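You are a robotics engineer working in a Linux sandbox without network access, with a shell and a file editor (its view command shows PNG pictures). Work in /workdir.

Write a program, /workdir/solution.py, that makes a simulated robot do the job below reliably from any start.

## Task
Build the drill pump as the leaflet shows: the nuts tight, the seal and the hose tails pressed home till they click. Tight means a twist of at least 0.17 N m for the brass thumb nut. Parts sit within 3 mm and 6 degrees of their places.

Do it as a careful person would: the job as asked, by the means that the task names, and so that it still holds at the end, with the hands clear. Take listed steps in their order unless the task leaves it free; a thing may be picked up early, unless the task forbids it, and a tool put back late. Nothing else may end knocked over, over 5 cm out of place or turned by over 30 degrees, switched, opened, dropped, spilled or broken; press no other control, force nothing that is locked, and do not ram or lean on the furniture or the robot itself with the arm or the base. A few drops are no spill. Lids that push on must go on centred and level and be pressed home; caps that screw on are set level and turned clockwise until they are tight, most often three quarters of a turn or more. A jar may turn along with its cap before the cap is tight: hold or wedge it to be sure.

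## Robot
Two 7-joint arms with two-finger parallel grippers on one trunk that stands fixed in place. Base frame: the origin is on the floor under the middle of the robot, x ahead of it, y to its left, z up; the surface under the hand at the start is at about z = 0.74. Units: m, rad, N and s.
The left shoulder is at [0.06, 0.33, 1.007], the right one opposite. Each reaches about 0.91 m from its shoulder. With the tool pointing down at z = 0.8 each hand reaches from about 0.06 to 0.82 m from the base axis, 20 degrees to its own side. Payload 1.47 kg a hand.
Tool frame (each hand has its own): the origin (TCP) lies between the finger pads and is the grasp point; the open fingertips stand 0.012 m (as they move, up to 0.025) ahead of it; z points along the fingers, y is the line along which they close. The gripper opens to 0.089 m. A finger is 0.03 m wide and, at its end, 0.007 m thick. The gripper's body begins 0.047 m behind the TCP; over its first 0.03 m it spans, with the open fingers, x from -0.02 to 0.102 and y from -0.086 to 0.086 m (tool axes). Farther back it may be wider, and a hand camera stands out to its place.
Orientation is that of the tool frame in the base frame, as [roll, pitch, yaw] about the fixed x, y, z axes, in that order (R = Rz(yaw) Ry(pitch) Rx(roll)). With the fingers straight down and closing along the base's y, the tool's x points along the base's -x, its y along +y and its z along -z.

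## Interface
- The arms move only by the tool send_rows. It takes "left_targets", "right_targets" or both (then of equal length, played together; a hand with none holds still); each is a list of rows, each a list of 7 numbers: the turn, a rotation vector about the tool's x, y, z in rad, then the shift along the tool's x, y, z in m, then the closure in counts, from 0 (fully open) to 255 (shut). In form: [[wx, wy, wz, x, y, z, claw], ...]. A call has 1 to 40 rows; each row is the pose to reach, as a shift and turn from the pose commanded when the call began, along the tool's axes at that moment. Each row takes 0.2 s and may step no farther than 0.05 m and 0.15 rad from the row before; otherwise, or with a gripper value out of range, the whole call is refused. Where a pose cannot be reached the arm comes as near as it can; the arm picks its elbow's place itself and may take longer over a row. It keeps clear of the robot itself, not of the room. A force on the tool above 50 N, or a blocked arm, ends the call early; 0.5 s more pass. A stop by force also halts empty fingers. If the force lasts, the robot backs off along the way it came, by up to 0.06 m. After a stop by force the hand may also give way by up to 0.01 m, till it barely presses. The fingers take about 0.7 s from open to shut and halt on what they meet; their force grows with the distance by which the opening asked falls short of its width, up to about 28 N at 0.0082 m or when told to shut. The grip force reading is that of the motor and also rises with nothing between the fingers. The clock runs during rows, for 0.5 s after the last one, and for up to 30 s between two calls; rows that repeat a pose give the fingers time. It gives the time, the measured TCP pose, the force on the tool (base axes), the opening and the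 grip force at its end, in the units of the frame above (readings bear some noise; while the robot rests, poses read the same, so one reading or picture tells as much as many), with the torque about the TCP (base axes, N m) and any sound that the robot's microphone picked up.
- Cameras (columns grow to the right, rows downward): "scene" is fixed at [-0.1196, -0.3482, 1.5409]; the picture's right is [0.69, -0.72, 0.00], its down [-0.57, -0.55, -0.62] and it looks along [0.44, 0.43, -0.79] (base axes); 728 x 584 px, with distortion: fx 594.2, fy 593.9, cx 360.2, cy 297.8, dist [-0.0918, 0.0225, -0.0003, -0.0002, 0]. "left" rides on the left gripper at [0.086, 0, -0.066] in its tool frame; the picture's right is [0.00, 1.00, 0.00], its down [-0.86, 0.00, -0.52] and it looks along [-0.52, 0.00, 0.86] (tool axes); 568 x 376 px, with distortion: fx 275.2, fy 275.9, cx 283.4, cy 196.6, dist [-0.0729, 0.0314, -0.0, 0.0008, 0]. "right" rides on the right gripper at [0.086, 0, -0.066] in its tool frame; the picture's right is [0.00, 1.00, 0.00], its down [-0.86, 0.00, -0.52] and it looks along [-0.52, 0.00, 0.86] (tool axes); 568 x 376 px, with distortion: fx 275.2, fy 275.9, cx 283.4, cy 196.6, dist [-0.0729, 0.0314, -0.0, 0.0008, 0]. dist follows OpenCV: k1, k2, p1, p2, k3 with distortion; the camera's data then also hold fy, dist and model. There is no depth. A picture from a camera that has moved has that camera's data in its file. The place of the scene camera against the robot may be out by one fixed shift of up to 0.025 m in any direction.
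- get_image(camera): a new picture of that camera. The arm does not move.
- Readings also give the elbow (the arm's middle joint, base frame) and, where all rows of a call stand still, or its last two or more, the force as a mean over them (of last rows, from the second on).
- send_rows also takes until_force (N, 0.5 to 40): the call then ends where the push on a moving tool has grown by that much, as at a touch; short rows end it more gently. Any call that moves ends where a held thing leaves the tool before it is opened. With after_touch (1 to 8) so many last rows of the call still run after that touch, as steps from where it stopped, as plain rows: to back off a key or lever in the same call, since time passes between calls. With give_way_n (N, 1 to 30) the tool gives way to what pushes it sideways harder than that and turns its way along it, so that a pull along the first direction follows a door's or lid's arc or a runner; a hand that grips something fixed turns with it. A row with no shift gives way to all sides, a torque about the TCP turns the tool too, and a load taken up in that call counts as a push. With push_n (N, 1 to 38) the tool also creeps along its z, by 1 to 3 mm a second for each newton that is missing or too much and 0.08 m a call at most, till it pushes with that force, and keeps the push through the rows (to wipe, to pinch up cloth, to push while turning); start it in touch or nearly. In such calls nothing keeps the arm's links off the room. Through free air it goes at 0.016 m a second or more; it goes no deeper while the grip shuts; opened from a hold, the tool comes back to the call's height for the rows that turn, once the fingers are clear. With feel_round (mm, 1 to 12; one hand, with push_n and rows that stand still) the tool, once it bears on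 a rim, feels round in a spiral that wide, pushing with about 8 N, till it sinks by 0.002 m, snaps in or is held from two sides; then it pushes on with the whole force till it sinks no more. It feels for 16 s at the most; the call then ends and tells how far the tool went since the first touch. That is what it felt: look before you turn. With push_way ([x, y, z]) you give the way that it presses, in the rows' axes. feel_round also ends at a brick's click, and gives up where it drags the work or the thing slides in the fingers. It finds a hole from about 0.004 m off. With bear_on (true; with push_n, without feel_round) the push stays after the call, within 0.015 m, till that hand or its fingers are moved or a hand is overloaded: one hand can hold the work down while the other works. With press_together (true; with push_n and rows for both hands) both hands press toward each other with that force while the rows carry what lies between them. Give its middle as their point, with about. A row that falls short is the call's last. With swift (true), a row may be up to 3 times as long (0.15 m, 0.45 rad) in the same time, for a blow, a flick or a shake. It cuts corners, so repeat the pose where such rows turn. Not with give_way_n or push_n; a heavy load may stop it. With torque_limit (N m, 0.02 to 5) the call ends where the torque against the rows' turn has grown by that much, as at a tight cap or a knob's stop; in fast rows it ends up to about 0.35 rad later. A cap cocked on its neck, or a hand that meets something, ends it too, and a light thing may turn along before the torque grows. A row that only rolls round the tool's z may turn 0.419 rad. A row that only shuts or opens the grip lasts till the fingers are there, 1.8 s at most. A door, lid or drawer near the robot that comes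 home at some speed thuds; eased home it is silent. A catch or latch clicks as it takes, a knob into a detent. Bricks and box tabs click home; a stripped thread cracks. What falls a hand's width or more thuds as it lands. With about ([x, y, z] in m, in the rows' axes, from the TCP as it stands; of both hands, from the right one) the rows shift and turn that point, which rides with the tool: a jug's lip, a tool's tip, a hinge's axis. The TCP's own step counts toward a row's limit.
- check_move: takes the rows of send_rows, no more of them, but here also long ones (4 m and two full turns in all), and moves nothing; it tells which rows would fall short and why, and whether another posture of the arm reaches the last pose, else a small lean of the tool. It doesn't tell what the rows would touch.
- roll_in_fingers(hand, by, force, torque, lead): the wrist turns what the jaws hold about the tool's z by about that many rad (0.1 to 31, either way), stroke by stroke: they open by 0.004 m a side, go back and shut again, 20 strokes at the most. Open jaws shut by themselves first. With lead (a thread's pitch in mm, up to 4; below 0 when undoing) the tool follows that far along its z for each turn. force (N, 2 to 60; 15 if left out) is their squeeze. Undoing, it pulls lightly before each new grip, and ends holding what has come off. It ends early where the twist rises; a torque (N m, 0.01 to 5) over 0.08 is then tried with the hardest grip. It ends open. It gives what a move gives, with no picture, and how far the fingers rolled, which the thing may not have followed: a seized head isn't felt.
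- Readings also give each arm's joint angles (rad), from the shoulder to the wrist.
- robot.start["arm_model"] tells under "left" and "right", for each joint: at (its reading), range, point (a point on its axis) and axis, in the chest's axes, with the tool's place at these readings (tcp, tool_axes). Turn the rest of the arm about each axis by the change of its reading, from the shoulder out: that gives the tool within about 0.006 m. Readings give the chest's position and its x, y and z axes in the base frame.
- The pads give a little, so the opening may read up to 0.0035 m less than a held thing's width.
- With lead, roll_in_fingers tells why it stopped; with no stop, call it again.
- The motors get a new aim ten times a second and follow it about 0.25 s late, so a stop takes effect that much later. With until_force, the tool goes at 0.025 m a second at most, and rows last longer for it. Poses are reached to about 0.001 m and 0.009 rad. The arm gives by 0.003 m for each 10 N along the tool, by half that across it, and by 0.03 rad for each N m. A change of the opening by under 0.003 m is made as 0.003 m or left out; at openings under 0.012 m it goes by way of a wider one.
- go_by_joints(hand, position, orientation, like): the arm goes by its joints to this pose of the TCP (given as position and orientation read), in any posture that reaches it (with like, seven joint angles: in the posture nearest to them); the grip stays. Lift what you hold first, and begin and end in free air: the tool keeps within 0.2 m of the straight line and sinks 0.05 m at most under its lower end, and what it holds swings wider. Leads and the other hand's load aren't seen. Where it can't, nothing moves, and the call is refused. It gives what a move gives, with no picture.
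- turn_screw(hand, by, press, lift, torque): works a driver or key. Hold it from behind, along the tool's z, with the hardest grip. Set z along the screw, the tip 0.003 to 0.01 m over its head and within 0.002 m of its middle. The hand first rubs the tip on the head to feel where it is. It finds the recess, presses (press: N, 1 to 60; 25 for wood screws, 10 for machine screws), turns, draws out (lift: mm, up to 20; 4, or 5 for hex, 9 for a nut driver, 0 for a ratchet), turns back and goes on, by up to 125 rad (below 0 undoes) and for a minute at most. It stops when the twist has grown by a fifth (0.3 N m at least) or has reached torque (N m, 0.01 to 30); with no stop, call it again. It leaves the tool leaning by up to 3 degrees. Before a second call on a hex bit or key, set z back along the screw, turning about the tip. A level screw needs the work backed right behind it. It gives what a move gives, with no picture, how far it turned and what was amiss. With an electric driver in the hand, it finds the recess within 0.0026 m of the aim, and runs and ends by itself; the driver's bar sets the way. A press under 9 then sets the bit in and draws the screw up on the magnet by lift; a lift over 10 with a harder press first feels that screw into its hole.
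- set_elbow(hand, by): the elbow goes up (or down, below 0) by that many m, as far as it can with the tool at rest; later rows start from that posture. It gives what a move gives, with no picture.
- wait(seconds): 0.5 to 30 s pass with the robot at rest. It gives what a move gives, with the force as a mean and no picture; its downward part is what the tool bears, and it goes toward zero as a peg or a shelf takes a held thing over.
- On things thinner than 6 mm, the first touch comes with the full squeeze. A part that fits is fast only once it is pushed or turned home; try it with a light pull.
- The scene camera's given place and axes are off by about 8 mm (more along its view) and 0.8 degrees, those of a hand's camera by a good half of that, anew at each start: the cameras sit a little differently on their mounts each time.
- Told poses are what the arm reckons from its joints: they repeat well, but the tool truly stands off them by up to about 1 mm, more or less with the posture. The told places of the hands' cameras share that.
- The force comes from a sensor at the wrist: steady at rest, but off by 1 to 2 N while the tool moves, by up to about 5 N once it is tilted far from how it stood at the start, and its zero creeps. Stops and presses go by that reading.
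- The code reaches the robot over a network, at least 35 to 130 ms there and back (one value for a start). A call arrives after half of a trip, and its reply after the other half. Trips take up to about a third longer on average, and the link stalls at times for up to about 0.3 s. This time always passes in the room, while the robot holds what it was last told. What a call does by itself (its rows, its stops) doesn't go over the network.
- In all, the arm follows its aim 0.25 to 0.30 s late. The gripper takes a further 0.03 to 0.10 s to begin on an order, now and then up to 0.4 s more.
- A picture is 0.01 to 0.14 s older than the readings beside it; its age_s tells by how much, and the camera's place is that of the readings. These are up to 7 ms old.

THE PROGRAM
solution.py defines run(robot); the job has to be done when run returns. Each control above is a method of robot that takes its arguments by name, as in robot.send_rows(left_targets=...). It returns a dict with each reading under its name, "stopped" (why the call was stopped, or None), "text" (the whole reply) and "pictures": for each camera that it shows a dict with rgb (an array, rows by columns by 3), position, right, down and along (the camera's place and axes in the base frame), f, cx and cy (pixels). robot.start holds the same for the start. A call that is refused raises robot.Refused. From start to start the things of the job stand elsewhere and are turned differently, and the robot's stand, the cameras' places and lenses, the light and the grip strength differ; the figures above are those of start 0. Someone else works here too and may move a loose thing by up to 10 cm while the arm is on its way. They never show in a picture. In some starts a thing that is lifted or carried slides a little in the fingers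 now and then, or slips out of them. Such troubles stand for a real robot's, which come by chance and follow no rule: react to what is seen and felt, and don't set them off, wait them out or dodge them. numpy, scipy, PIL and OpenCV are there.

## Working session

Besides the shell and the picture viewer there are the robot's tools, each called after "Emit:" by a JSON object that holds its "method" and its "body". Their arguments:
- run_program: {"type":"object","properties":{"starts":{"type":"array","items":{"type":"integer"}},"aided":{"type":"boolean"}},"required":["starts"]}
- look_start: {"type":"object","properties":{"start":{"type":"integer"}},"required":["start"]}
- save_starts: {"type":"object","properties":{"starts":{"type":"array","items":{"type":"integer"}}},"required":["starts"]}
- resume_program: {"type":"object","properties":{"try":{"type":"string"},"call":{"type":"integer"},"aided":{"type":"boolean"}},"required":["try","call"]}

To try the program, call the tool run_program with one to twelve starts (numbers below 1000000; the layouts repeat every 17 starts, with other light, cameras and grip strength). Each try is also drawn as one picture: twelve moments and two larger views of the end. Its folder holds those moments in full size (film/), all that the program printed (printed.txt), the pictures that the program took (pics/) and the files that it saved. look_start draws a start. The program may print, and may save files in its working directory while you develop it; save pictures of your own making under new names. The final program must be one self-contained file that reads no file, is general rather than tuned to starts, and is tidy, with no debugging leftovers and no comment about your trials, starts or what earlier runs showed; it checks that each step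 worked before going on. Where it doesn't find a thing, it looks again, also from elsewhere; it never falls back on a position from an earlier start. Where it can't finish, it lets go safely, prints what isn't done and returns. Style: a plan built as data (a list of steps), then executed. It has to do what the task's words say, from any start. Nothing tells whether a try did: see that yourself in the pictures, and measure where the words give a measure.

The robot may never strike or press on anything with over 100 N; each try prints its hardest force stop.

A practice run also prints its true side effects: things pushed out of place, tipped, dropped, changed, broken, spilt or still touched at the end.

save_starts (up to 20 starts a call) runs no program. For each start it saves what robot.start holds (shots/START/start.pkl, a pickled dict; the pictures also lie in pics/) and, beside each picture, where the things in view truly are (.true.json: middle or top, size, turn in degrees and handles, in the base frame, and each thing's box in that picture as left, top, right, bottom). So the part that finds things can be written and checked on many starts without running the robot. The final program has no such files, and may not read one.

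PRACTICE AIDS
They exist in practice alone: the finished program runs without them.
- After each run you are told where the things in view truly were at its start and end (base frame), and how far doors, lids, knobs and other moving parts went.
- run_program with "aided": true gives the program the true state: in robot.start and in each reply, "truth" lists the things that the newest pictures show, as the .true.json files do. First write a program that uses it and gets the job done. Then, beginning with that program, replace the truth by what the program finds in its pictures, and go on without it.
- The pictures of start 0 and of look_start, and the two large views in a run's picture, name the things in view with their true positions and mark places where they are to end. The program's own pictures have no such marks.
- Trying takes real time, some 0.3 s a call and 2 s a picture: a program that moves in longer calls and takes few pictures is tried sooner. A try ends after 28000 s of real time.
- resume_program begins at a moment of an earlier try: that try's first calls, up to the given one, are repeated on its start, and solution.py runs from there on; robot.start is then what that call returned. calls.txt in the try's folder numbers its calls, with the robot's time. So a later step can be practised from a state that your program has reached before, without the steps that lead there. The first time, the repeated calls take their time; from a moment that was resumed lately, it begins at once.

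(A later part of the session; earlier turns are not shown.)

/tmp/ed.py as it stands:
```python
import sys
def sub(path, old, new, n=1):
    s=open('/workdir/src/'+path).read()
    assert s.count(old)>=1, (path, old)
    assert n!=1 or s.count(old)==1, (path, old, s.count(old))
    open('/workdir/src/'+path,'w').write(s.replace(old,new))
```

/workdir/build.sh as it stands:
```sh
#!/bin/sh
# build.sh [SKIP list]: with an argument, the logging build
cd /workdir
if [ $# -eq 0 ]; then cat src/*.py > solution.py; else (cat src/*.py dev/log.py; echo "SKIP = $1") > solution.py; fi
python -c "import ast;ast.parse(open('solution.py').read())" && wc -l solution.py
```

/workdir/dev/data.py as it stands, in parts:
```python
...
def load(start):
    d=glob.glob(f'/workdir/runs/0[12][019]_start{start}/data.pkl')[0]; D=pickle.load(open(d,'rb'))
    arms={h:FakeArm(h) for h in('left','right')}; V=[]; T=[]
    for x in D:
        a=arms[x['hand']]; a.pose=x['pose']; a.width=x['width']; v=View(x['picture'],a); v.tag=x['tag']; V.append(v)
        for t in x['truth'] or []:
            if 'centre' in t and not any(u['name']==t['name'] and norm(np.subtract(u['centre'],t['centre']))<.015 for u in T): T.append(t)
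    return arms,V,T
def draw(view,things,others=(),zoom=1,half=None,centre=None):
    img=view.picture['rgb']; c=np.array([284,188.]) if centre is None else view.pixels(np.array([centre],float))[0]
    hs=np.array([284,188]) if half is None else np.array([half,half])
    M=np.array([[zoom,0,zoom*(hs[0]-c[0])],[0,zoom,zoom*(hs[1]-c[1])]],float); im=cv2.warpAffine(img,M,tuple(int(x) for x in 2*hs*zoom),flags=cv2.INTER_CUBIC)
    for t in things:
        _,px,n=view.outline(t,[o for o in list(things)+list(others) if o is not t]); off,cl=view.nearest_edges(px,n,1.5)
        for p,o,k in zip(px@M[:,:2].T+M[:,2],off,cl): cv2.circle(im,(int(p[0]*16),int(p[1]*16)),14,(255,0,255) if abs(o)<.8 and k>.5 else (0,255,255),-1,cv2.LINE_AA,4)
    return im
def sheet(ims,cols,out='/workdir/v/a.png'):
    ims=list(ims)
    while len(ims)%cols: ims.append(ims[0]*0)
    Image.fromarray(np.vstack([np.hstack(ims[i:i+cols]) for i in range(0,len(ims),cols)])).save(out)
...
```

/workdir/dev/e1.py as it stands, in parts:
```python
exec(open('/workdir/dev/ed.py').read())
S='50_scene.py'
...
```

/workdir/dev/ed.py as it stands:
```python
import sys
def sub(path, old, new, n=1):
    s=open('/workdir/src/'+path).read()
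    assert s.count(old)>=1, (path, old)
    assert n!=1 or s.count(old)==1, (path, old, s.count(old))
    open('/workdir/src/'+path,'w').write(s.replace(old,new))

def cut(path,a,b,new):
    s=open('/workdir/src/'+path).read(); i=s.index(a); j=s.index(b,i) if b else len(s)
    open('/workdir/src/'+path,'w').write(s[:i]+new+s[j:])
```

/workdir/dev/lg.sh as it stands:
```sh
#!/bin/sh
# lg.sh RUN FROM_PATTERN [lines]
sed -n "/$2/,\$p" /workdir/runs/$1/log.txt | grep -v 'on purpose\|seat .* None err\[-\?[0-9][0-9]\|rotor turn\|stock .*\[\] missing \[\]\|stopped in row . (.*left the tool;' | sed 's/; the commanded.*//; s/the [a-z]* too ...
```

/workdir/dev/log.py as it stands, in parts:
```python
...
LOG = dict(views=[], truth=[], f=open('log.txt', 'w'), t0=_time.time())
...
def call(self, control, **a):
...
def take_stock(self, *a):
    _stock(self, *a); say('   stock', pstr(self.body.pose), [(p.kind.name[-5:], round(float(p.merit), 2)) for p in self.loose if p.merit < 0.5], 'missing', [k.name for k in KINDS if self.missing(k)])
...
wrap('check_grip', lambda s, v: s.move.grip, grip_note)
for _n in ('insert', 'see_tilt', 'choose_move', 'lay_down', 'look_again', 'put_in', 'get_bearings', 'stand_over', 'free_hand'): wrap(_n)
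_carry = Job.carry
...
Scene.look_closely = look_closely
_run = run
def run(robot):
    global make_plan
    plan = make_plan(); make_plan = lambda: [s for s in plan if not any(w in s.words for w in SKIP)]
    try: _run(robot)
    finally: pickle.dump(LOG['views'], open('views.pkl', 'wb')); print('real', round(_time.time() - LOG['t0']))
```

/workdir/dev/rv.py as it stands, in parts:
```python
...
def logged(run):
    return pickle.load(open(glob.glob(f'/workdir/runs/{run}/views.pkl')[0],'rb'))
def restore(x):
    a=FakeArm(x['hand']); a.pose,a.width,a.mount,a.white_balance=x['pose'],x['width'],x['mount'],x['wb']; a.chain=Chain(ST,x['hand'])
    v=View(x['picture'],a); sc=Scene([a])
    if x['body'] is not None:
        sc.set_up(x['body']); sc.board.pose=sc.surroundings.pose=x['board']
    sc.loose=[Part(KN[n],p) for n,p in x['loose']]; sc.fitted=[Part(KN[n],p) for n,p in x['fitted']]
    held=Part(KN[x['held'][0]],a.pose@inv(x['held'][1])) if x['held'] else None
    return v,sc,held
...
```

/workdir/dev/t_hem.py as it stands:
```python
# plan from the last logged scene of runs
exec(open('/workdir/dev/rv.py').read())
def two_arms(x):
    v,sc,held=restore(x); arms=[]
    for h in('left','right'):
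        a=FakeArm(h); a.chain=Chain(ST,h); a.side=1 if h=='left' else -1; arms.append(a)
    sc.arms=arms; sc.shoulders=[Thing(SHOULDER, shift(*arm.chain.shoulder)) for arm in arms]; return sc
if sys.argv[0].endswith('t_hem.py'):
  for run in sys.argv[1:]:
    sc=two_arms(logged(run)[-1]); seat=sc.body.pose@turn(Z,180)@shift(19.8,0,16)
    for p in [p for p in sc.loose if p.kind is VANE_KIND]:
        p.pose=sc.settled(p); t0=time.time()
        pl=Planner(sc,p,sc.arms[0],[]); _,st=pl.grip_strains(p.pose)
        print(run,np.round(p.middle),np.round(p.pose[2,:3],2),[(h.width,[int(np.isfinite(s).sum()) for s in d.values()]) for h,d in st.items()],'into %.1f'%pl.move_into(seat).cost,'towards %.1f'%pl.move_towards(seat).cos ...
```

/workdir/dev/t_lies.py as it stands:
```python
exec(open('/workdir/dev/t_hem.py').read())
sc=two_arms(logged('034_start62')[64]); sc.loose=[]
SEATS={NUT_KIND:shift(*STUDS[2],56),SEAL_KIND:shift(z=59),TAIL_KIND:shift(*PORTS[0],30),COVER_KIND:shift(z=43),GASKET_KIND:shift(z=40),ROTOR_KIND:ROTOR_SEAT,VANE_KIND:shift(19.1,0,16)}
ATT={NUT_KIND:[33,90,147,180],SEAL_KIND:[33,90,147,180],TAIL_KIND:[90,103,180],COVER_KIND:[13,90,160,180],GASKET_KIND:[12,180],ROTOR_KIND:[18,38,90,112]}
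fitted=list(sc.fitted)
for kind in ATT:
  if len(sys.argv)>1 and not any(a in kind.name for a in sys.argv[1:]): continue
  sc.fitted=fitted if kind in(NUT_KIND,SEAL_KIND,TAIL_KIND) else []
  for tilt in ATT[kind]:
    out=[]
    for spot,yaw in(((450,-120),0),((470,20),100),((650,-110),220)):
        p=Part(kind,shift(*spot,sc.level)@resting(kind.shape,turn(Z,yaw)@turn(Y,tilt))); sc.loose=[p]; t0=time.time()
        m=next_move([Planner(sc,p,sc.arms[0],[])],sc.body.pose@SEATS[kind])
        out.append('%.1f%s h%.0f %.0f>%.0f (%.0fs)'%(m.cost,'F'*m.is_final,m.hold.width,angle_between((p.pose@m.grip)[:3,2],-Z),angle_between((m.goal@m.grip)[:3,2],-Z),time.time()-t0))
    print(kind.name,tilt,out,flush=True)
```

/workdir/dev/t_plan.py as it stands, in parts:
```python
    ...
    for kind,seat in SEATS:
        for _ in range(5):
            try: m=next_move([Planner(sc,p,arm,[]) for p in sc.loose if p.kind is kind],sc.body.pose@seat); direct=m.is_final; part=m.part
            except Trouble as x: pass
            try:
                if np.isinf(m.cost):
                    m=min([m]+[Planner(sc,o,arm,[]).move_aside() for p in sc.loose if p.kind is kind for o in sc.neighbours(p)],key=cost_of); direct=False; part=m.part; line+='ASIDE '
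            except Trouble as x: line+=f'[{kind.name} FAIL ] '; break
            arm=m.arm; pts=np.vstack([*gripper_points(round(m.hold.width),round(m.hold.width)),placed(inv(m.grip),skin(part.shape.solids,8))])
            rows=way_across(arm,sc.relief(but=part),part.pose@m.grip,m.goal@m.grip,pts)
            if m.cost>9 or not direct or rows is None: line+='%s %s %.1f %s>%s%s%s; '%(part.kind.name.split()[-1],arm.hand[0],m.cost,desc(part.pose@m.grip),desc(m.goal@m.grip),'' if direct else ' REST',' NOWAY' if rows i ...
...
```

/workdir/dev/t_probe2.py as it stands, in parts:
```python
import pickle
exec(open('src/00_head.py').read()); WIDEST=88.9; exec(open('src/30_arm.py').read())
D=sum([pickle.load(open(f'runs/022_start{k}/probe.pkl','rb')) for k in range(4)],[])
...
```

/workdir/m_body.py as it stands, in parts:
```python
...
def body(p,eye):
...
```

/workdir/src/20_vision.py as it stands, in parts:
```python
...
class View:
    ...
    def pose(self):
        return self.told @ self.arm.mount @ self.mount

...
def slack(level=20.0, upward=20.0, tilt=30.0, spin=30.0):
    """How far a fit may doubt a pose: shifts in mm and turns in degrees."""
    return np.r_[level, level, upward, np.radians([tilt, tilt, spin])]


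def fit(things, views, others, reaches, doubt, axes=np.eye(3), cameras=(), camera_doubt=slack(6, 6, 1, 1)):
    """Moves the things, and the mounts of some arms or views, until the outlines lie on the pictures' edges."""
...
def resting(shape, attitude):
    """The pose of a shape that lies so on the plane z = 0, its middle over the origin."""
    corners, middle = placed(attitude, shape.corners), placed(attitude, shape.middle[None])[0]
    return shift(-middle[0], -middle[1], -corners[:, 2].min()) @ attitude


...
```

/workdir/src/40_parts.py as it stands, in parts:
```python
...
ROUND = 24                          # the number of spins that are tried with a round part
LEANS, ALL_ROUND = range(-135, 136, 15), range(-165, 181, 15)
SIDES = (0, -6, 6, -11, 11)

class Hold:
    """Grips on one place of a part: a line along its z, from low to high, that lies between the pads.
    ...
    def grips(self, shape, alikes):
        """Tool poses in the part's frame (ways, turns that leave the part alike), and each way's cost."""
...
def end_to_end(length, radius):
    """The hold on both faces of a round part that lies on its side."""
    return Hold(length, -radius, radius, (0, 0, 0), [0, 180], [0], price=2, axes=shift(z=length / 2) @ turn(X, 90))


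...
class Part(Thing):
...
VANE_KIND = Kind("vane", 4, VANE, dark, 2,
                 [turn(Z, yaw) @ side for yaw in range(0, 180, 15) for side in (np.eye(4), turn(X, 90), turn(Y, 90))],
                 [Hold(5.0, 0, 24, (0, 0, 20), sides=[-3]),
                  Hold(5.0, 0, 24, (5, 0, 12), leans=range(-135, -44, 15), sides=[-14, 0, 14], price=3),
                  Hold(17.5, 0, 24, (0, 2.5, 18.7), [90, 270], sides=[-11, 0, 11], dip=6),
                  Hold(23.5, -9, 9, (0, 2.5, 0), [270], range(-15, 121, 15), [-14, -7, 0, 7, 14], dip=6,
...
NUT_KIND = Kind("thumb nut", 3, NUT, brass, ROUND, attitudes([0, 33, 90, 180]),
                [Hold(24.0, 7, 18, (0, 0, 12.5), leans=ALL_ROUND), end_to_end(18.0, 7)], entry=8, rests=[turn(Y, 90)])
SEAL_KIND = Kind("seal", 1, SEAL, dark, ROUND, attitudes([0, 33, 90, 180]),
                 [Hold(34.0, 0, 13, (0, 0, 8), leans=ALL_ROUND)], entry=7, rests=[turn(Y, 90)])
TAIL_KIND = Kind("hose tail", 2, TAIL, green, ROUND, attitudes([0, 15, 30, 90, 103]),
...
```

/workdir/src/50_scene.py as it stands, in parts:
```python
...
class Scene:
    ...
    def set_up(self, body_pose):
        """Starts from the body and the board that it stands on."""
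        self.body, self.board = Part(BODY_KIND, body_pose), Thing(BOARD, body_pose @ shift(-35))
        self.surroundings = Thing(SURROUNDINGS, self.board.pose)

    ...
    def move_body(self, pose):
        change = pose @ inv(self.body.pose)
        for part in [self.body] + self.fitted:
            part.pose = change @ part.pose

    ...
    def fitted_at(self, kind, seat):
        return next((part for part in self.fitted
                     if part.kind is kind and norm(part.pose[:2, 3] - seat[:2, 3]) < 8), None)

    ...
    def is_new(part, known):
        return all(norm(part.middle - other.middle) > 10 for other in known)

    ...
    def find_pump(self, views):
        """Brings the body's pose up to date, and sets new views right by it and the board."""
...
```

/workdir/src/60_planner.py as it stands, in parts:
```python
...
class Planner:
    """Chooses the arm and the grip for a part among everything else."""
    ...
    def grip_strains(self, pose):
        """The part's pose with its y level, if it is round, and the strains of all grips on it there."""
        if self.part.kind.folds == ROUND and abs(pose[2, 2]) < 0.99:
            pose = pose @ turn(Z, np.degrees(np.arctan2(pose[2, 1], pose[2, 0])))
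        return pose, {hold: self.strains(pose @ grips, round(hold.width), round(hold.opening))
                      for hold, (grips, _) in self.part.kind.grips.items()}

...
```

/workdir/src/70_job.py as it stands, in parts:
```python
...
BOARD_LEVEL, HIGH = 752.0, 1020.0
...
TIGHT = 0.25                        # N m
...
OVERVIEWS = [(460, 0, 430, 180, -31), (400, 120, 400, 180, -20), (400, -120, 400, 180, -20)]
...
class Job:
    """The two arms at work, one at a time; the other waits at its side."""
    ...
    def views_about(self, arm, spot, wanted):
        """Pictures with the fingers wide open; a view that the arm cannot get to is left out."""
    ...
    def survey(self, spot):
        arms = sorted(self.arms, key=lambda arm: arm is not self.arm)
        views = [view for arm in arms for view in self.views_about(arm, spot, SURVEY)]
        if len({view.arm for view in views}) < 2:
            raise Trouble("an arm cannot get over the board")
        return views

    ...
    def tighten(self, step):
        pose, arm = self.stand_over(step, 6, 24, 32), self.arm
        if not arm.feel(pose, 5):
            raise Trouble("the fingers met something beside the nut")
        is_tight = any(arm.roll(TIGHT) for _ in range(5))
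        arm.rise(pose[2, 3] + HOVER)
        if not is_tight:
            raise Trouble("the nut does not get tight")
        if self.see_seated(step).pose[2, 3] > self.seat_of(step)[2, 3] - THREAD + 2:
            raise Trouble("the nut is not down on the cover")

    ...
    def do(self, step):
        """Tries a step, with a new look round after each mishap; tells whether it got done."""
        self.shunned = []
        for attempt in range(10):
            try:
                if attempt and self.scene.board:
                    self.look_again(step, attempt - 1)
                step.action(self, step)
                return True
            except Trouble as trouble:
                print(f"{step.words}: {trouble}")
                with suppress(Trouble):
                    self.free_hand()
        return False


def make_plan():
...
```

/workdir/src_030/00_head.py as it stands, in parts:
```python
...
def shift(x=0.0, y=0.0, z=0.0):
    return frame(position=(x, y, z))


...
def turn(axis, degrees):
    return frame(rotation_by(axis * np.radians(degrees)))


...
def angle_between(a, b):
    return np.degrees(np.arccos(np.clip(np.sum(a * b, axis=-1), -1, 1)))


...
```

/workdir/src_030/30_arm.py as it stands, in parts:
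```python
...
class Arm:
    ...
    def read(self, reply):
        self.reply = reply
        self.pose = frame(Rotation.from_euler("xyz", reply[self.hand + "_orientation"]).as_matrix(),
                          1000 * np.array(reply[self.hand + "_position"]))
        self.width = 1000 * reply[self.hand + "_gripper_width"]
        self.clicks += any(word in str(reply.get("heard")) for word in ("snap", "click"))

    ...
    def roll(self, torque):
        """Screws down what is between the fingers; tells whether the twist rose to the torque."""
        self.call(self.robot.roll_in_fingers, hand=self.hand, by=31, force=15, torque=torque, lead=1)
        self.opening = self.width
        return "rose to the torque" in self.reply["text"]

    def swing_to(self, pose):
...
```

```bash
cd /workdir; cat > dev/t_h3.py <<'E'
exec(open('/workdir/dev/t_hem.py').read())
sc=two_arms(logged('034_start62')[64]); kind=NUT_KIND
p=Part(kind,shift(450,-120,sc.level)@resting(kind.shape,turn(Y,180))); sc.loose=[p]
pl=Planner(sc,p,sc.arms[0],[]); pose,st=pl.grip_strains(p.pose)
h=list(kind.grips)[0]; G,C=kind.grips[h]
rests=[pl.grip_strains(shift(z=16)@r)[1][h][sc.arms[1]].min(1) for r in pl.rests()[1:9]]
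for k in range(len(G)):
    lean=angle_between(G[k,0,:3,2],-Z)
    if lean>130 and G[k,0,0,2]>=-1e-6: print(round(lean),np.round(G[k,0,:3,3],1),round(C[k],1),round(st[h][sc.arms[1]][k].min(),1),round(min(r[k] for r in rests),1))
E
OMP_NUM_THREADS=1 python dev/t_h3.py
```

```text
135 [-15.5   0.   -3. ] 6.9 inf 2.8
135 [-13.3   0.   -0.8] 6.1 inf 2.8
135 [-10.5   0.    2. ] 6.0 inf 5.7
135 [-11.2   0.   -7.2] 7.3 inf 4.7
135 [-9.1  0.  -5.1] 6.5 inf 5.3
135 [-6.3  0.  -2.3] 6.4 inf 6.2
135 [-19.7   0.    1.3] 7.3 inf 1.8
135 [-17.6   0.    3.4] 6.5 inf 2.8
135 [-14.8   0.    6.2] 6.4 inf 2.8
135 [ -7.7   0.  -10.7] 7.7 inf 5.7
135 [-5.6  0.  -8.6] 6.8 inf 6.2
135 [-2.7  0.  -5.8] 6.7 inf inf
135 [-23.2   0.    4.8] 7.7 inf 1.8
135 [-21.1   0.    6.9] 6.8 inf 1.8
135 [-18.3   0.    9.8] 6.7 inf 2.8
150 [-10.9   0.   -6.4] 7.8 inf inf
150 [-9.4  0.  -3.8] 7.1 inf inf
150 [-7.4  0.  -0.4] 7.1 inf inf
150 [-5.7  0.  -9.4] 8.2 inf inf
150 [-4.2  0.  -6.8] 7.5 inf inf
150 [-2.2  0.  -3.4] 7.5 inf inf
150 [-16.1   0.   -3.4] 8.2 inf inf
150 [-14.6   0.   -0.8] 7.5 inf inf
150 [-12.6   0.    2.6] 7.5 inf inf
150 [ -1.4   0.  -11.9] 8.5 inf inf
150 [ 0.1  0.  -9.3] 7.9 inf inf
150 [ 2.1  0.  -5.9] 7.8 inf inf
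150 [-20.5   0.   -0.9] 8.5 inf inf
150 [-19.    0.    1.7] 7.9 inf inf
150 [-17.    0.    5.1] 7.8 inf inf
165 [ -6.4   0.  -11.5] 10.2 1.6 inf
165 [-5.7  0.  -8.6] 8.8 inf inf
165 [-4.9  0.  -5.7] 8.3 inf inf
165 [-3.9  0.  -1.9] 8.2 inf inf
165 [ -0.6   0.  -13.1] 10.6 1.1 inf
165 [  0.1   0.  -10.2] 9.2 inf inf
165 [ 0.9  0.  -7.3] 8.7 inf inf
165 [ 1.9  0.  -3.4] 8.6 inf inf
165 [-12.2   0.  -10. ] 10.6 inf inf
165 [-11.5   0.   -7.1] 9.2 inf inf
165 [-10.7   0.   -4.2] 8.7 inf inf
165 [-9.6  0.  -0.3] 8.6 inf inf
165 [  4.2   0.  -14.4] 11.0 1.1 inf
165 [  5.    0.  -11.5] 9.6 1.6 inf
165 [ 5.7  0.  -8.6] 9.0 inf inf
165 [ 6.8  0.  -4.7] 9.0 inf inf
165 [-17.1   0.   -8.7] 11.0 inf inf
165 [-16.3   0.   -5.8] 9.6 inf inf
165 [-15.5   0.   -2.9] 9.0 inf inf
165 [-14.5   0.    1. ] 9.0 inf inf
180 [  0.    0.  -12.4] 10.9 1.1 inf
180 [ 0.   0.  -9.4] 10.0 1.6 inf
180 [ 0.   0.  -6.4] 9.5 inf inf
180 [ 0.   0.  -2.4] 9.5 inf inf
180 [  6.    0.  -12.4] 11.3 1.1 inf
180 [ 6.   0.  -9.4] 10.4 1.6 inf
180 [ 6.   0.  -6.4] 9.9 inf inf
180 [ 6.   0.  -2.4] 9.9 inf inf
180 [ -6.    0.  -12.4] 11.3 1.1 inf
180 [-6.   0.  -9.4] 10.4 1.6 inf
180 [-6.   0.  -6.4] 9.9 inf inf
180 [-6.   0.  -2.4] 9.9 inf inf
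180 [ 11.    0.  -12.4] 11.6 1.1 inf
180 [11.   0.  -9.4] 10.7 1.6 inf
180 [11.   0.  -6.4] 10.2 inf inf
180 [11.   0.  -2.4] 10.2 inf inf
180 [-11.    0.  -12.4] 11.6 1.1 inf
180 [-11.    0.   -9.4] 10.7 1.6 inf
180 [-11.    0.   -6.4] 10.2 inf inf
180 [-11.    0.   -2.4] 10.2 inf inf
```

```bash
cd /workdir; python - <<'E'
exec(open('/workdir/dev/ed.py').read())
sub('40_parts.py','[Hold(24.0, 7, 18, (0, 0, 12.5), leans=ALL_ROUND), end_to_end(18.0, 7)], entry=8, rests=[turn(Y, 90)])','[Hold(24.0, 7, 18, (0, 0, 12.5)), Hold(14.0, 0, 7, (0, 0, 4.5), leans=UPSIDE_DOWN), end_to_end(18.0, 7)],\n                entry=8, rests=[turn(Y, 90)])')
sub('40_parts.py','LEANS, ALL_ROUND = range(-135, 136, 15), range(-165, 181, 15)\n','LEANS, UPSIDE_DOWN = range(-135, 136, 15), (-150, -135, 135, 150)\n')
sub('40_parts.py','leans=ALL_ROUND)]','leans=[-150, *LEANS, 150])]')
E
./build.sh; sed -i 's/h=list(kind.grips)\[0\]/h=list(kind.grips)[1]/; s/ and G\[k,0,0,2\]>=-1e-6//' dev/t_h3.py;  OMP_NUM_THREADS=1 python dev/t_h3.py; sed -i 's/NUT_KIND:\[33,90,147,180\],SEAL_KIND:\[33,90,147,180\]/NUT_KIND:[90,180],SEAL_KIND:[180]/' dev/t_lies.py; OMP_NUM_THREADS=1 python dev/t_lies.py nut seal
```

```text
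1772 solution.pyTraceback (most recent call last):
  File "/workdir/dev/t_h3.py", line 4, in <module>
    pl=Planner(sc,p,sc.arms[0],[]); pose,st=pl.grip_strains(p.pose)
                                            ~~~~~~~~~~~~~~~^^^^^^^^
  File "/workdir/src/60_planner.py", line 98, in grip_strains
    return pose, {hold: self.strains(pose @ grips, round(hold.width), round(hold.opening))
                                     ~~~~~^~~~~~~
ValueError: matmul: Input operand 1 has a mismatch in its core dimension 0, with gufunc signature (n?,k),(k,m?)->(n?,m?) (size 0 is different from 4)
Traceback (most recent call last):
  File "/workdir/dev/t_lies.py", line 13, in <module>
    m=next_move([Planner(sc,p,sc.arms[0],[])],sc.body.pose@SEATS[kind])
  File "/workdir/src/60_planner.py", line 214, in next_move
    move = min((planner.move_into(seat) for planner in planners), key=cost_of)
  File "/workdir/src/60_planner.py", line 214, in <genexpr>
    move = min((planner.move_into(seat) for planner in planners), key=cost_of)
                ~~~~~~~~~~~~~~~~~^^^^^^
  File "/workdir/src/60_planner.py", line 131, in move_into
    end = self.grip_strains(seat @ shift(z=self.part.kind.release))
  File "/workdir/src/60_planner.py", line 98, in grip_strains
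    return pose, {hold: self.strains(pose @ grips, round(hold.width), round(hold.opening))
                                     ~~~~~^~~~~~~
ValueError: matmul: Input operand 1 has a mismatch in its core dimension 0, with gufunc signature (n?,k),(k,m?)->(n?,m?) (size 0 is different from 4)
```

```bash
cd /workdir; python - <<'E'
exec(open('/workdir/dev/ed.py').read())
sub('40_parts.py','[Hold(24.0, 7, 18, (0, 0, 12.5)), Hold(14.0, 0, 7, (0, 0, 4.5), leans=UPSIDE_DOWN), end_to_end(18.0, 7)],\n                entry=8, rests=[turn(Y, 90)])','[Hold(24.0, 7, 18, (0, 0, 12.5), leans=ALL_ROUND), end_to_end(18.0, 7)],\n                entry=8, rests=[turn(Y, 90), turn(Y, 110)])')
sub('40_parts.py','LEANS, UPSIDE_DOWN = range(-135, 136, 15), (-150, -135, 135, 150)\n','LEANS, ALL_ROUND = range(-135, 136, 15), range(-165, 181, 15)\n')
sub('40_parts.py','leans=[-150, *LEANS, 150])]','leans=ALL_ROUND)]')
E
./build.sh; OMP_NUM_THREADS=1 python dev/t_lies.py nut seal
```

```text
1772 solution.py
thumb nut 90 ['7.9F h24 30>60 (1s)', '8.3F h24 45>45 (1s)', '11.2 h24 0>0 (13s)']
thumb nut 180 ['23.9 h24 15>55 (27s)', '24.0 h24 15>55 (26s)', '23.9 h24 15>55 (26s)']
seal 180 ['29.7 h34 30>60 (15s)', '29.7 h34 30>60 (14s)', '29.9 h34 30>60 (14s)']
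```

```bash
cd /workdir; sed -i 's/turn(Y, 110)/turn(Y, 105)/' src/40_parts.py; ./build.sh; OMP_NUM_THREADS=1 python dev/t_lies.py nut; for s in 64 61 65; do echo "--- $s"; dev/lg.sh 034_start$s "set nut 1" 400 | grep -B9 -A9 "not get tight\|nut is not down" | head -40; done
```

```text
1772 solution.py
thumb nut 90 ['7.9F h24 30>60 (1s)', '8.3F h24 45>45 (1s)', '11.2 h24 0>0 (15s)']
thumb nut 180 ['33.1 h24 15>60 (31s)', '33.2 h24 15>60 (31s)', '33.2 h24 15>60 (28s)']
--- 64
--- 61
let go at [305, -212, 826] tilt89.6 yaw62.0 w0.0
pick thumb nut right cost7.7 final=True part [307, -211, 765] tilt91.0 yaw-100.2 tooltilt 31>60
v72 side thumb nut True m0.68 moved[0, -0, 0][-0, -0, 1] err[0, 0, 1]
v73 close thumb nut True m0.57 moved[-0, 0, -0][0, -0, -2] err[-0, 1, 1]
v74 grip m0.21  err[0, -1, 1]
v74 confirm pump body True m0.76 moved[1, -1, -0][-0, -0, 0] err[1, -0, 1]
t854 r until4 at [463, -86, 833] w24.1 FORCE
let go at [454, -69, 809] tilt0.2 yaw120.2 w24.1
v75 seat thumb nut None err[0, -0, 1]
TROUBLE in put_in the thumb nut is not down in its seat w31.9
v76 seat thumb nut 0.0 err[-0, 0, 1]
== tighten nut 3 (t896, real 1112, v86)
v86 seat thumb nut 0.0 err[-0, 0, 1]
t974 l by31 at [453, -69, 836] w36.1 fingers rolled: 18.151
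t1044 l by31 at [453, -69, 833] w35.6 fingers rolled: 18.85
t1067 l by31 at [453, -69, 833] w36.1 fingers rolled: 0.803 stopped: the twist at the wrist rose to the torque asked for
v87 seat thumb nut -6.0 err[-0, 1, 7]
== set the seal on the shaft (t1068, real 1412, v88)
pick seal left cost4.2 final=True part [275, 65, 752] tilt0.0 yaw-3.0 tooltilt 0>0
--- 65
```

```bash
cd /workdir; sed -i 's/turn(Y, 105)/turn(Y, 110)/' src/40_parts.py; grep -l "not get tight" runs/034*/log.txt;  grep -l "nut is not down" runs/034*/log.txt; f=$(grep -l "not get tight" runs/034*/log.txt | head -1); grep -B16 -A14 "not get tight" $f | cut -c1-190; for f in $(grep -l "nut is not down" runs/034*/log.txt | grep -v start61); do echo $f; grep -B10 -A6 "nut is not down" $f | cut -c1-170; done
```

```text
runs/034_start61/log.txt
```

```bash
cd /workdir; ls runs | tail -14; for d in runs/034*; do echo "$d: $(cat $d/printed.txt | cut -c1-110 | grep -v 'on purpose' | sort | uniq -c | sort -rn | head -5 | tr '\n' '|')"; done | cut -c1-420
```

```text
032_start50
032_start52
033_start47
033_start52
034_start59
034_start60
034_start61
034_start62
034_start63
034_start64
034_start65
034_start66
034_start67
034_start68
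runs/034_start59:       1 real 1816|      1 The pump is built.|
runs/034_start60:       1 set hose tail 1 into its port: the right arm did not get through: stopped in row 19 (right hand): the held thi|      1 real 2254|      1 The pump is built.|
runs/034_start61:       1 set nut 3 on its stud: the thumb nut is not down in its seat|      1 real 1983|      1 The pump is built.|
runs/034_start62:       9 set nut 3 on its stud: the thumb nut is hemmed in|      1 real 1782|      1 Not done: set nut 3 on its stud; tighten nut 3; set the seal on the shaft; press the seal home; set hose tail |
runs/034_start63:      10 set nut 3 on its stud: the thumb nut is hemmed in|      1 real 1612|      1 Not done: set nut 3 on its stud; tighten nut 3; set the seal on the shaft; press the seal home; set hose tail |
runs/034_start64:       1 tighten nut 3: the nut does not get tight|      1 real 1995|      1 The pump is built.|
runs/034_start65:       1 tighten nut 1: the thumb nut is not down in its seat|      1 set hose tail 1 into its port: the right arm did not get through: stopped in row 8 (right hand): the held thin|      1 set hose tail 1 into its port: the right arm did not get through: stopped in row 3 (right hand): the held thin|      1 set hose tail 1 into its port: the left arm did not get through: stopped in row 7 (left hand): 
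runs/034_start66:       1 real 1939|      1 The pump is built.|
runs/034_start67:       1 real 2060|      1 lay the gasket on: the right arm did not get through: stopped in row 7 (right hand): the held thing left the t|      1 The pump is built.|
runs/034_start68:       1 set nut 1 on its stud: the right arm did not get through: stopped in row 7 (right hand): the held thing left t|      1 real 2074|      1 The pump is built.|
```

```bash
cd /workdir; sed -n '/== set nut 3/,/== set the seal/p' runs/034_start64/log.txt | cut -c1-175 | tail -24; echo; sed -n '/== set nut 1/,/== set nut 2/p' runs/034_start65/log.txt | cut -c1-175 | tail -18; python dev/rv.py 034_start61 74 75
```

```text
== set nut 3 on its stud (t793, real 1054, v67)
  pick thumb nut right cost2.7 final=True part [396.1, -64.0, 752.1] tilt0.0 yaw-0.0 tooltilt 15>15
   v67 close thumb nut True m0.67 moved[0.7, -0.5, 0.0][0.0, -0.0, 1.0] err[-0.2, -0.5, 0.1]
   DROPPED at [502.3, 27.4, 831.7] tilt0.3 yaw-45.8
   TROUBLE in insert dropped on purpose w0.0
   let go at [502.3, 27.4, 831.7] tilt0.3 yaw-45.8 w0.0
   v68 seat thumb nut 0.0 err[-0.2, -0.1, 0.7]
   stock [526.3, 68.3, 752.6] tilt0.1 yaw-0.7 [] missing []
== tighten nut 3 (t852, real 1106, v78)
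   v78 confirm pump body True m0.69 moved[2.0, -0.6, -0.4][0.1, -0.0, -0.1] err[2.3, -1.3, 0.1]
   v78 seat thumb nut 0.0 err[1.8, -0.8, 0.2]
   t933 l by31 at [505.2, 29.4, 834.4] w35.6 F[-0.4, -0.2, -0.7] j3 0.801 fingers rolled: 20.944
   t1005 l by31 at [508.2, 33.2, 849.2] w89.1 F[-1.6, 0.7, 1.6] j3 0.276 FORCE fingers rolled: 12.566
   t1007 l by31 at [508.7, 34.3, 851.5] w0.0 F[-0.5, 0.5, -0.6] j3 0.276 fingers rolled: 0.0 stopped: the jaws are shut, and hold nothing
   t1009 l by31 at [508.7, 34.3, 851.5] w0.0 F[-0.7, 0.5, -0.4] j3 0.276 fingers rolled: 0.0 stopped: the jaws are shut, and hold nothing
   t1012 l by31 at [508.7, 34.3, 851.5] w0.0 F[-0.4, 0.5, -0.6] j3 0.276 fingers rolled: 0.0 stopped: the jaws are shut, and hold nothing
   v79 seat thumb nut -5.1 err[0.4, -0.4, 5.5]
   stock [531.8, 74.1, 752.5] tilt0.1 yaw-0.6 [] missing []
   v89 seat thumb nut -5.9 err[1.0, -0.8, 5.2]
   t1101 r by31 at [508.5, 34.6, 832.6] w35.3 F[-0.4, 0.0, 0.0] j3 0.11 fingers rolled: 4.416 stopped: the twist at the wrist rose to the torque asked for
   v90 seat thumb nut -6.8 err[1.1, -1.3, 6.0]
== set the seal on the shaft (t1103, real 1532, v91)

   v55 seat thumb nut None err[-46.8, 5.5, 54.9] tilt0/90
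   stock [472.2, 67.7, 752.9] tilt0.1 yaw3.5 [] missing []
  pick thumb nut right cost2.6 final=True part [352.5, 39.8, 752.6] tilt0.0 yaw89.8 tooltilt 0>0
   v65 close thumb nut True m0.70 moved[0.1, -0.4, -0.0][-0.0, -0.0, 1.0] err[0.6, -0.6, 0.6]
   v66 grip m0.51 slid[0.0, 0.0, 0.0][0.0, -0.0, 0.0] err[1.1, -0.3, 0.6]
   let go at [518.6, 70.1, 810.2] tilt0.1 yaw78.5 w23.6
   v67 seat thumb nut 0.0 err[-0.1, -1.2, 0.7]
== tighten nut 1 (t485, real 493, v68)
   v68 seat thumb nut 0.0 err[0.1, -0.4, 0.6]
   t554 r by31 at [517.6, 70.6, 836.0] w36.0 F[0.2, -0.2, -0.9] j3 -0.368 fingers rolled: 19.722
   t630 r by31 at [517.7, 70.9, 833.6] w36.4 F[0.4, -0.6, -1.0] j3 -0.096 fingers rolled: 18.099 stopped: the twist at the wrist rose to the torque asked for
   v69 seat thumb nut None err[-0.3, -0.5, 6.9]
   v70 seat thumb nut -5.9 err[0.2, 0.1, 6.9]
   stock [472.2, 67.5, 752.9] tilt0.1 yaw3.3 [] missing []
   v80 seat thumb nut -6.0 err[0.3, 0.0, 7.1]
   t698 l by31 at [518.6, 70.1, 833.4] w36.0 F[0.4, 0.2, 0.5] j3 0.035 fingers rolled: 0.506 stopped: the twist at the wrist rose to the torque asked for
   v81 seat thumb nut -6.1 err[0.1, -0.2, 7.2]
== set nut 2 on its stud (t700, real 790, v82)
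```

```bash
cd /workdir; python - <<'E'
exec(open('/workdir/dev/rv.py').read().split("if __name__")[0])
ims=[]
for run,n in(('034_start64',78),('034_start65',69),('034_start61',75)):
    x=logged(run)[n]; v,sc,held=restore(x)
    for th in([],[sc.body]+sc.fitted):
        ims.append(draw(v,th,zoom=1.6,half=125,centre=sc.body.pose[:3,3]+(0,0,50)))
sheet([ims[k] for k in(0,2,4,1,3,5)],3)
E
```

```text
(no output)
```

View /workdir/v/a.png

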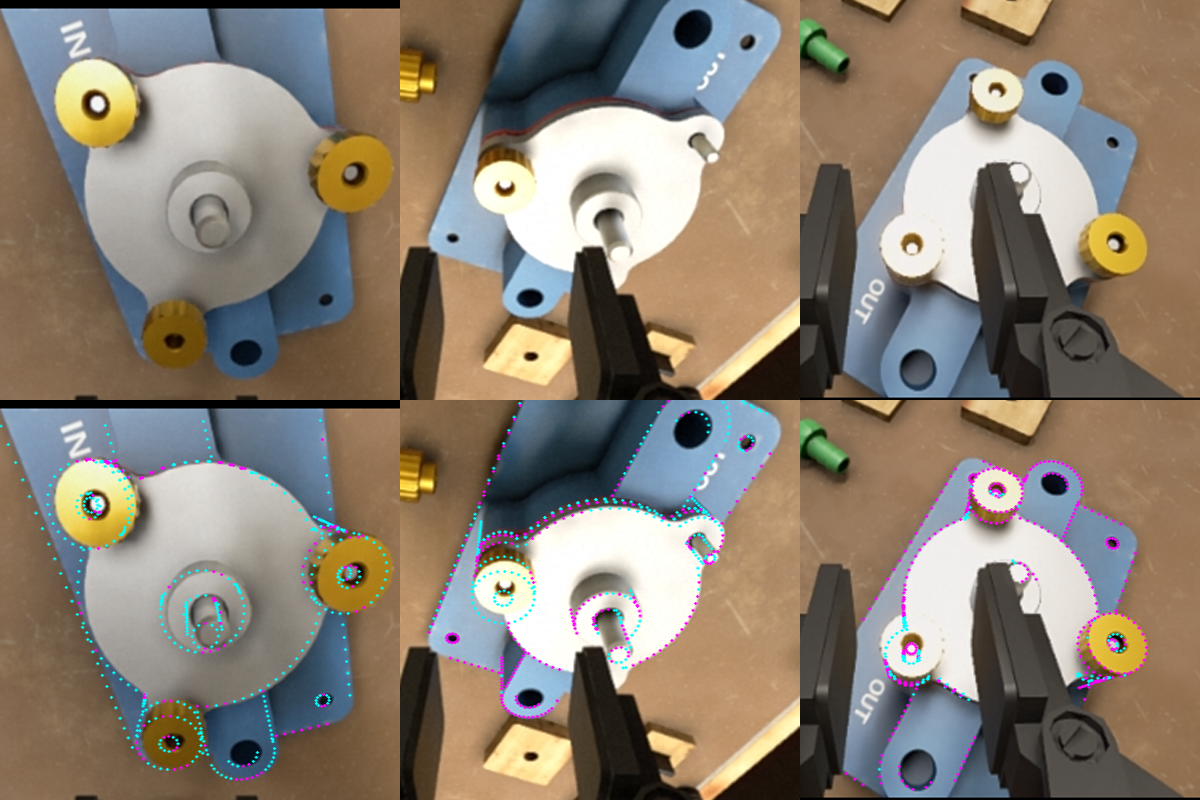

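```bash
cd /workdir; python - <<'E'
exec(open('/workdir/dev/ed.py').read())
sub('30_arm.py','''        self.call(self.robot.roll_in_fingers, hand=self.hand, by=31, force=15, torque=torque, lead=1)
        self.opening = self.width
        return "rose to the torque" in self.reply["text"]
''','''        for _ in range(5):
            self.call(self.robot.roll_in_fingers, hand=self.hand, by=31, force=15, torque=torque, lead=1)
            self.opening = self.width
            if "rose to the torque" in self.reply["text"]:
                return True
            if self.reply["stopped"]:
                break
        return False
''')
sub('70_job.py','is_tight = any(arm.roll(TIGHT) for _ in range(5))','is_tight = arm.roll(TIGHT)')
sub('70_job.py','''            except Trouble as trouble:
                print(f"{step.words}: {trouble}")
                with suppress(Trouble):
''','''            except (Trouble, ValueError) as trouble:        # the latter from a fit with nothing to go on
                print(f"{step.words}: {trouble}")
                with suppress(Trouble):
''')
s=open('/workdir/dev/log.py').read()
s=s.replace("for _n in ('insert',","for _n in ('tighten', 'press', 'insert',")
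s=s.replace("_run = run\n","""_bear = Job.get_bearings
def get_bearings(self, step):
    _bear(self, step)
    if 'ASSUME' in SKIP:
        sc = self.scene
        for s in LOG['plan']:
            if any(w in s.words for w in SKIP) and s.kind and s.kind is not VANE_KIND and not sc.fitted_at(s.kind, sc.body.pose @ s.seat): sc.fitted.append(Part(s.kind, sc.body.pose @ s.seat))
        sc.loose = [p for p in sc.loose if sc.is_new(p, sc.fitted)]
Job.get_bearings = get_bearings
_run = run
""").replace("plan = make_plan(); make_plan","plan = LOG['plan'] = make_plan(); make_plan")
open('/workdir/dev/log.py','w').write(s)
E
./build.sh "['ASSUME','rotor','vane','gasket','cover','nut 1','nut 2','seal','tail']"; grep -n "" runs/034_start63/calls.txt | awk '{print}' | grep -n "roll_in" | tail -3; sed -n 1,3p runs/034_start63/calls.txt; grep -n "roll_in" runs/034_start62/calls.txt | tail -2; awk 'NR>=1' runs/034_start63/calls.txt | grep -A16 "789\.\|788\." | cut -c1-100 | head -30
```

```text
1899 solution.py
278:278:278 697.9 s roll_in_fingers
279:279:279 766.3 s roll_in_fingers
280:280:280 789.1 s roll_in_fingers
1 3.9 s go_by_joints
2 8.6 s go_by_joints
3 8.7 s get_image
274:274 689.1 s roll_in_fingers
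275:275 764.7 s roll_in_fingers
280 789.1 s roll_in_fingers
281 790.9 s send_rows
282 791.0 s get_image
283 804.4 s send_rows
284 804.4 s check_move
285 807.4 s send_rows
286 808.6 s send_rows
287 809.8 s send_rows
288 811.0 s send_rows
289 813.9 s send_rows
290 816.2 s send_rows
291 818.1 s send_rows
292 819.5 s send_rows
293 820.7 s go_by_joints
294 820.8 s get_image
295 823.2 s go_by_joints
296 823.3 s get_image
```

```bash
cd /workdir; sed -n 275,279p runs/034_start62/calls.txt
```

```text
275 764.7 s roll_in_fingers
276 766.3 s send_rows
277 766.4 s get_image
278 781.3 s send_rows
279 781.4 s check_move
```

Emit:
{"method": "resume_program", "body": {"try": "034_start63", "call": 282, "aided": true}}

```text
start 63: the program ran to its end; ended at 925 s after 63 calls; force stops 0; side effects: none; picture: runs/035_start63/film.png
truly, at the start (base frame, m): pump rotor middle [0.471, 0.209, 0.791], turned 71.0 degrees; pump vane middle [0.39, 0.22, 0.764], turned 0.0 degrees; pump vane middle [0.39, 0.175, 0.764], turned 0.0 degrees; pump vane middle [0.39, 0.13, 0.764], turned 0.0 degrees; pump vane middle [0.39, 0.085, 0.764], turned 0.0 degrees; pump gasket middle [0.577, -0.235, 0.763], turned -90.0 degrees; pump cover middle [0.654, 0.187, 0.764], turned 110.0 degrees; brass thumb nut middle [0.362, -0.085, 0.761], turned -45.0 degrees; brass thumb nut middle [0.328, -0.194, 0.761], turned -122.0 degrees; brass thumb nut middle [0.387, -0.147, 0.761], turned 178.0 degrees; shaft seal middle [0.411, 0.043, 0.758], turned -5.0 degrees; hose tail middle [0.395, -0.23, 0.764], turned -154.0 degrees; hose tail middle [0.308, -0.298, 0.754], turned -149.0 degrees; pump body middle [0.526, -0.03, 0.784], turned -90.0 degrees; pump parts board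 middle [0.49, -0.03, 0.753], turned -90.0 degrees; blue work t-shirt middle [0.549, 0.406, 0.79], its own corners (two of the hem, then the upper outer ends) [[0.506, 0.308, 0.746], [0.525, 0.34, 0.745], [0.589, 0.31, 0.774], [0.574, 0.31, 0.748]], the middle of its top edge [0.57, 0.465, 0.822], 12% lying open
truly, at the end (base frame, m): pump rotor middle [0.525, -0.03, 0.798], turned 0.0 degrees; pump vane middle [0.39, 0.22, 0.764], turned 0.0 degrees; pump vane middle [0.39, 0.175, 0.764], turned 0.0 degrees; pump vane middle [0.39, 0.13, 0.764], turned 0.0 degrees; pump vane middle [0.39, 0.085, 0.764], turned 0.0 degrees; pump gasket middle [0.522, -0.024, 0.794], turned 30.0 degrees; pump cover middle [0.521, -0.024, 0.806], turned 30.0 degrees; brass thumb nut middle [0.537, -0.064, 0.811], turned -114.0 degrees; brass thumb nut middle [0.571, -0.03, 0.811], turned -9.0 degrees; brass thumb nut middle [0.502, 0.01, 0.811], turned -136.0 degrees; shaft seal middle [0.411, 0.043, 0.758], turned -5.0 degrees; hose tail middle [0.395, -0.23, 0.764], turned -154.0 degrees; hose tail middle [0.306, -0.298, 0.753], turned -148.0 degrees
find the pump body and the parts: the pump body is not in sight
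find the pump body and the parts: the pump body is not in sight
find the pump body and the parts: the pump body is not in sight
find the pump body and the parts: the pump body is not in sight
find the pump body and the parts: the pump body is not in sight
find the pump body and the parts: the pump body is not in sight
find the pump body and the parts: the pump body is not in sight
find the pump body and the parts: the pump body is not in sight
find the pump body and the parts: the pump body is not in sight
find the pump body and the parts: the pump body is not in sight
Not done: find the pump body and the parts; set nut 3 on its stud; tighten nut 3; take the hands away.
real 816
```

```bash
cd /workdir; python - <<'E'
s=open('/workdir/dev/log.py').read()
a=s.index("def get_bearings(self, step):"); b=s.index("Job.get_bearings = get_bearings")
s=s[:a]+'''def get_bearings(self, step):
    if 'ASSUME' not in SKIP: return _bear(self, step)
    sc = self.scene; self.views_about(self.arms[0], (0, 0, BOARD_LEVEL), OVERVIEWS[:1])
    t = next(t for t in LOG['truth'] if t['name'] == 'pump body')
    sc.set_up(shift(*1000 * np.array(t['centre']) - (1, 0, 32)) @ turn(Z, t['yaw'] + 90))
    for s in LOG['plan']:
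        if any(w in s.words for w in SKIP if w not in ('vane', 'seal', 'tail')) and s.kind and not sc.fitted_at(s.kind, sc.body.pose @ s.seat): sc.fitted.append(Part(s.kind, sc.body.pose @ s.seat))
    views = self.survey(sc.body.pose[:3, 3]); pair = [sc.body, sc.board]; old = sc.body.pose
    fit(pair, views, pair + sc.fitted, (8, 6, 4, 3, 2, 1.5, 1.5), slack(3, 1, 0.1, 2), cameras=self.arms); sc.surroundings.pose = sc.board.pose
    new, sc.body.pose = sc.body.pose, old; sc.move_body(new)
    sc.find_pump(views); sc.take_stock(views, 12)
'''+s[b:]
open('/workdir/dev/log.py','w').write(s)
E
./build.sh "['ASSUME','rotor','vane','gasket','cover','nut 1','nut 2','seal','tail']"; python - <<'E'
import pickle
L=pickle.load(open('/workdir/runs/034_start63/views.pkl','rb')); print([t for t in L[0]['truth'] if 'body' in t['name']])
E
```

```text
1903 solution.py
[{'name': 'pump body', 'centre': [0.526, -0.03, 0.784], 'size': [0.19, 0.118, 0.064], 'yaw': -90.0, 'tilt': 0, 'foot_top_z': [0.752, 0.816]}]
```

Emit:
{"method": "resume_program", "body": {"try": "034_start63", "call": 282, "aided": true}}

```text
start 63: the program ran to its end; ended at 1116 s after 93 calls; force stops 0; side effects: none; picture: runs/036_start63/film.png
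truly, at the start (base frame, m): pump rotor middle [0.471, 0.209, 0.791], turned 71.0 degrees; pump vane middle [0.39, 0.22, 0.764], turned 0.0 degrees; pump vane middle [0.39, 0.175, 0.764], turned 0.0 degrees; pump vane middle [0.39, 0.13, 0.764], turned 0.0 degrees; pump vane middle [0.39, 0.085, 0.764], turned 0.0 degrees; pump gasket middle [0.577, -0.235, 0.763], turned -90.0 degrees; pump cover middle [0.654, 0.187, 0.764], turned 110.0 degrees; brass thumb nut middle [0.362, -0.085, 0.761], turned -45.0 degrees; brass thumb nut middle [0.328, -0.194, 0.761], turned -122.0 degrees; brass thumb nut middle [0.387, -0.147, 0.761], turned 178.0 degrees; shaft seal middle [0.411, 0.043, 0.758], turned -5.0 degrees; hose tail middle [0.395, -0.23, 0.764], turned -154.0 degrees; hose tail middle [0.308, -0.298, 0.754], turned -149.0 degrees; pump body middle [0.526, -0.03, 0.784], turned -90.0 degrees; pump parts board middle [0.49, -0.03, 0.753], turned -90.0 degrees; blue work t-shirt middle [0.549, 0.406, 0.79], its own corners (two of the hem, then the upper outer ends) [[0.506, 0.308, 0.746], [0.525, 0.34, 0.745], [0.589, 0.31, 0.774], [0.574, 0.31, 0.748]], the middle of its top edge [0.57, 0.465, 0.822], 12% lying open
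truly, at the end (base frame, m): pump rotor middle [0.524, -0.03, 0.798], turned 0.0 degrees; pump vane middle [0.39, 0.22, 0.764], turned 0.0 degrees; pump vane middle [0.39, 0.175, 0.764], turned 0.0 degrees; pump vane middle [0.39, 0.13, 0.764], turned 0.0 degrees; pump vane middle [0.39, 0.085, 0.764], turned 0.0 degrees; pump gasket middle [0.521, -0.025, 0.794], turned 30.0 degrees; pump cover middle [0.521, -0.024, 0.806], turned 30.0 degrees; brass thumb nut middle [0.502, -0.07, 0.811], turned -109.0 degrees; brass thumb nut middle [0.57, -0.03, 0.811], turned -9.0 degrees; brass thumb nut middle [0.501, 0.009, 0.811], turned -136.0 degrees; shaft seal middle [0.411, 0.043, 0.758], turned -5.0 degrees; hose tail middle [0.395, -0.23, 0.764], turned -154.0 degrees; hose tail middle [0.305, -0.298, 0.753], turned -143.0 degrees
The pump is built.
real 346
```

```bash
cd /workdir; dev/lg.sh 036_start63 "set nut 3" 40; ./build.sh "[]"
```

```text
== set nut 3 on its stud (t829, real 34, v11)
pick thumb nut right cost26.2 final=False part [536, -64, 820] tilt180.0 yaw180.0 tooltilt 15>55
v11 side thumb nut True m0.67 moved[0, -0, 0][-0, -0, -1] err[-0, -0, 0]
v12 close thumb nut True m0.75 moved[0, 0, -0][0, 0, 1] err[-0, -0, 0]
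v13 grip m0.61  err[0, 0, 0]
t889 r until3 at [404, -32, 783] w24.0 FORCE
let go at [404, -36, 769] tilt109.9 yaw168.9 w24.0
pick thumb nut right cost11.6 final=False part [404, -36, 769] tilt109.9 yaw168.9 tooltilt 20>0
v14 side thumb nut True m0.52 moved[5, 9, -3][-12, 10, -35] err[-0, -0, 2] tilt96/57
pick thumb nut left cost7.6 final=True part [410, -27, 766] tilt96.0 yaw140.9 tooltilt 51>45
v15 side thumb nut True m0.73 moved[-5, -0, -8][-40, 18, 33] err[-0, -0, 0]
pick thumb nut left cost3.7 final=True part [404, -27, 758] tilt53.1 yaw-167.9 tooltilt 23>30
v16 side thumb nut True m0.65 moved[-0, 0, 0][2, -0, -1] err[-1, -0, 0]
v17 close thumb nut True m0.70 moved[0, -0, 0][0, -0, 1] err[-0, -0, 0]
v18 grip m0.51  err[-0, -0, 0]
t958 l until4 at [491, -81, 841] w24.0 FORCE
let go at [501, -70, 808] tilt0.4 yaw-24.9 w24.0
v19 seat thumb nut 0.0 err[-0, -0, 1]
== tighten nut 3 (t962, real 164, v20)
v20 seat thumb nut 0.0 err[-0, -0, 1]
t1031 l by31 at [500, -70, 835] w35.6 fingers rolled: 19.897
t1107 l by31 at [501, -71, 832] w36.0 fingers rolled: 18.221 stopped: the twist at the wrist rose to the torque asked for
v21 seat thumb nut -6.5 err[-0, -1, 7]
== take the hands away (t1109, real 343, v22)
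1903 solution.py
```

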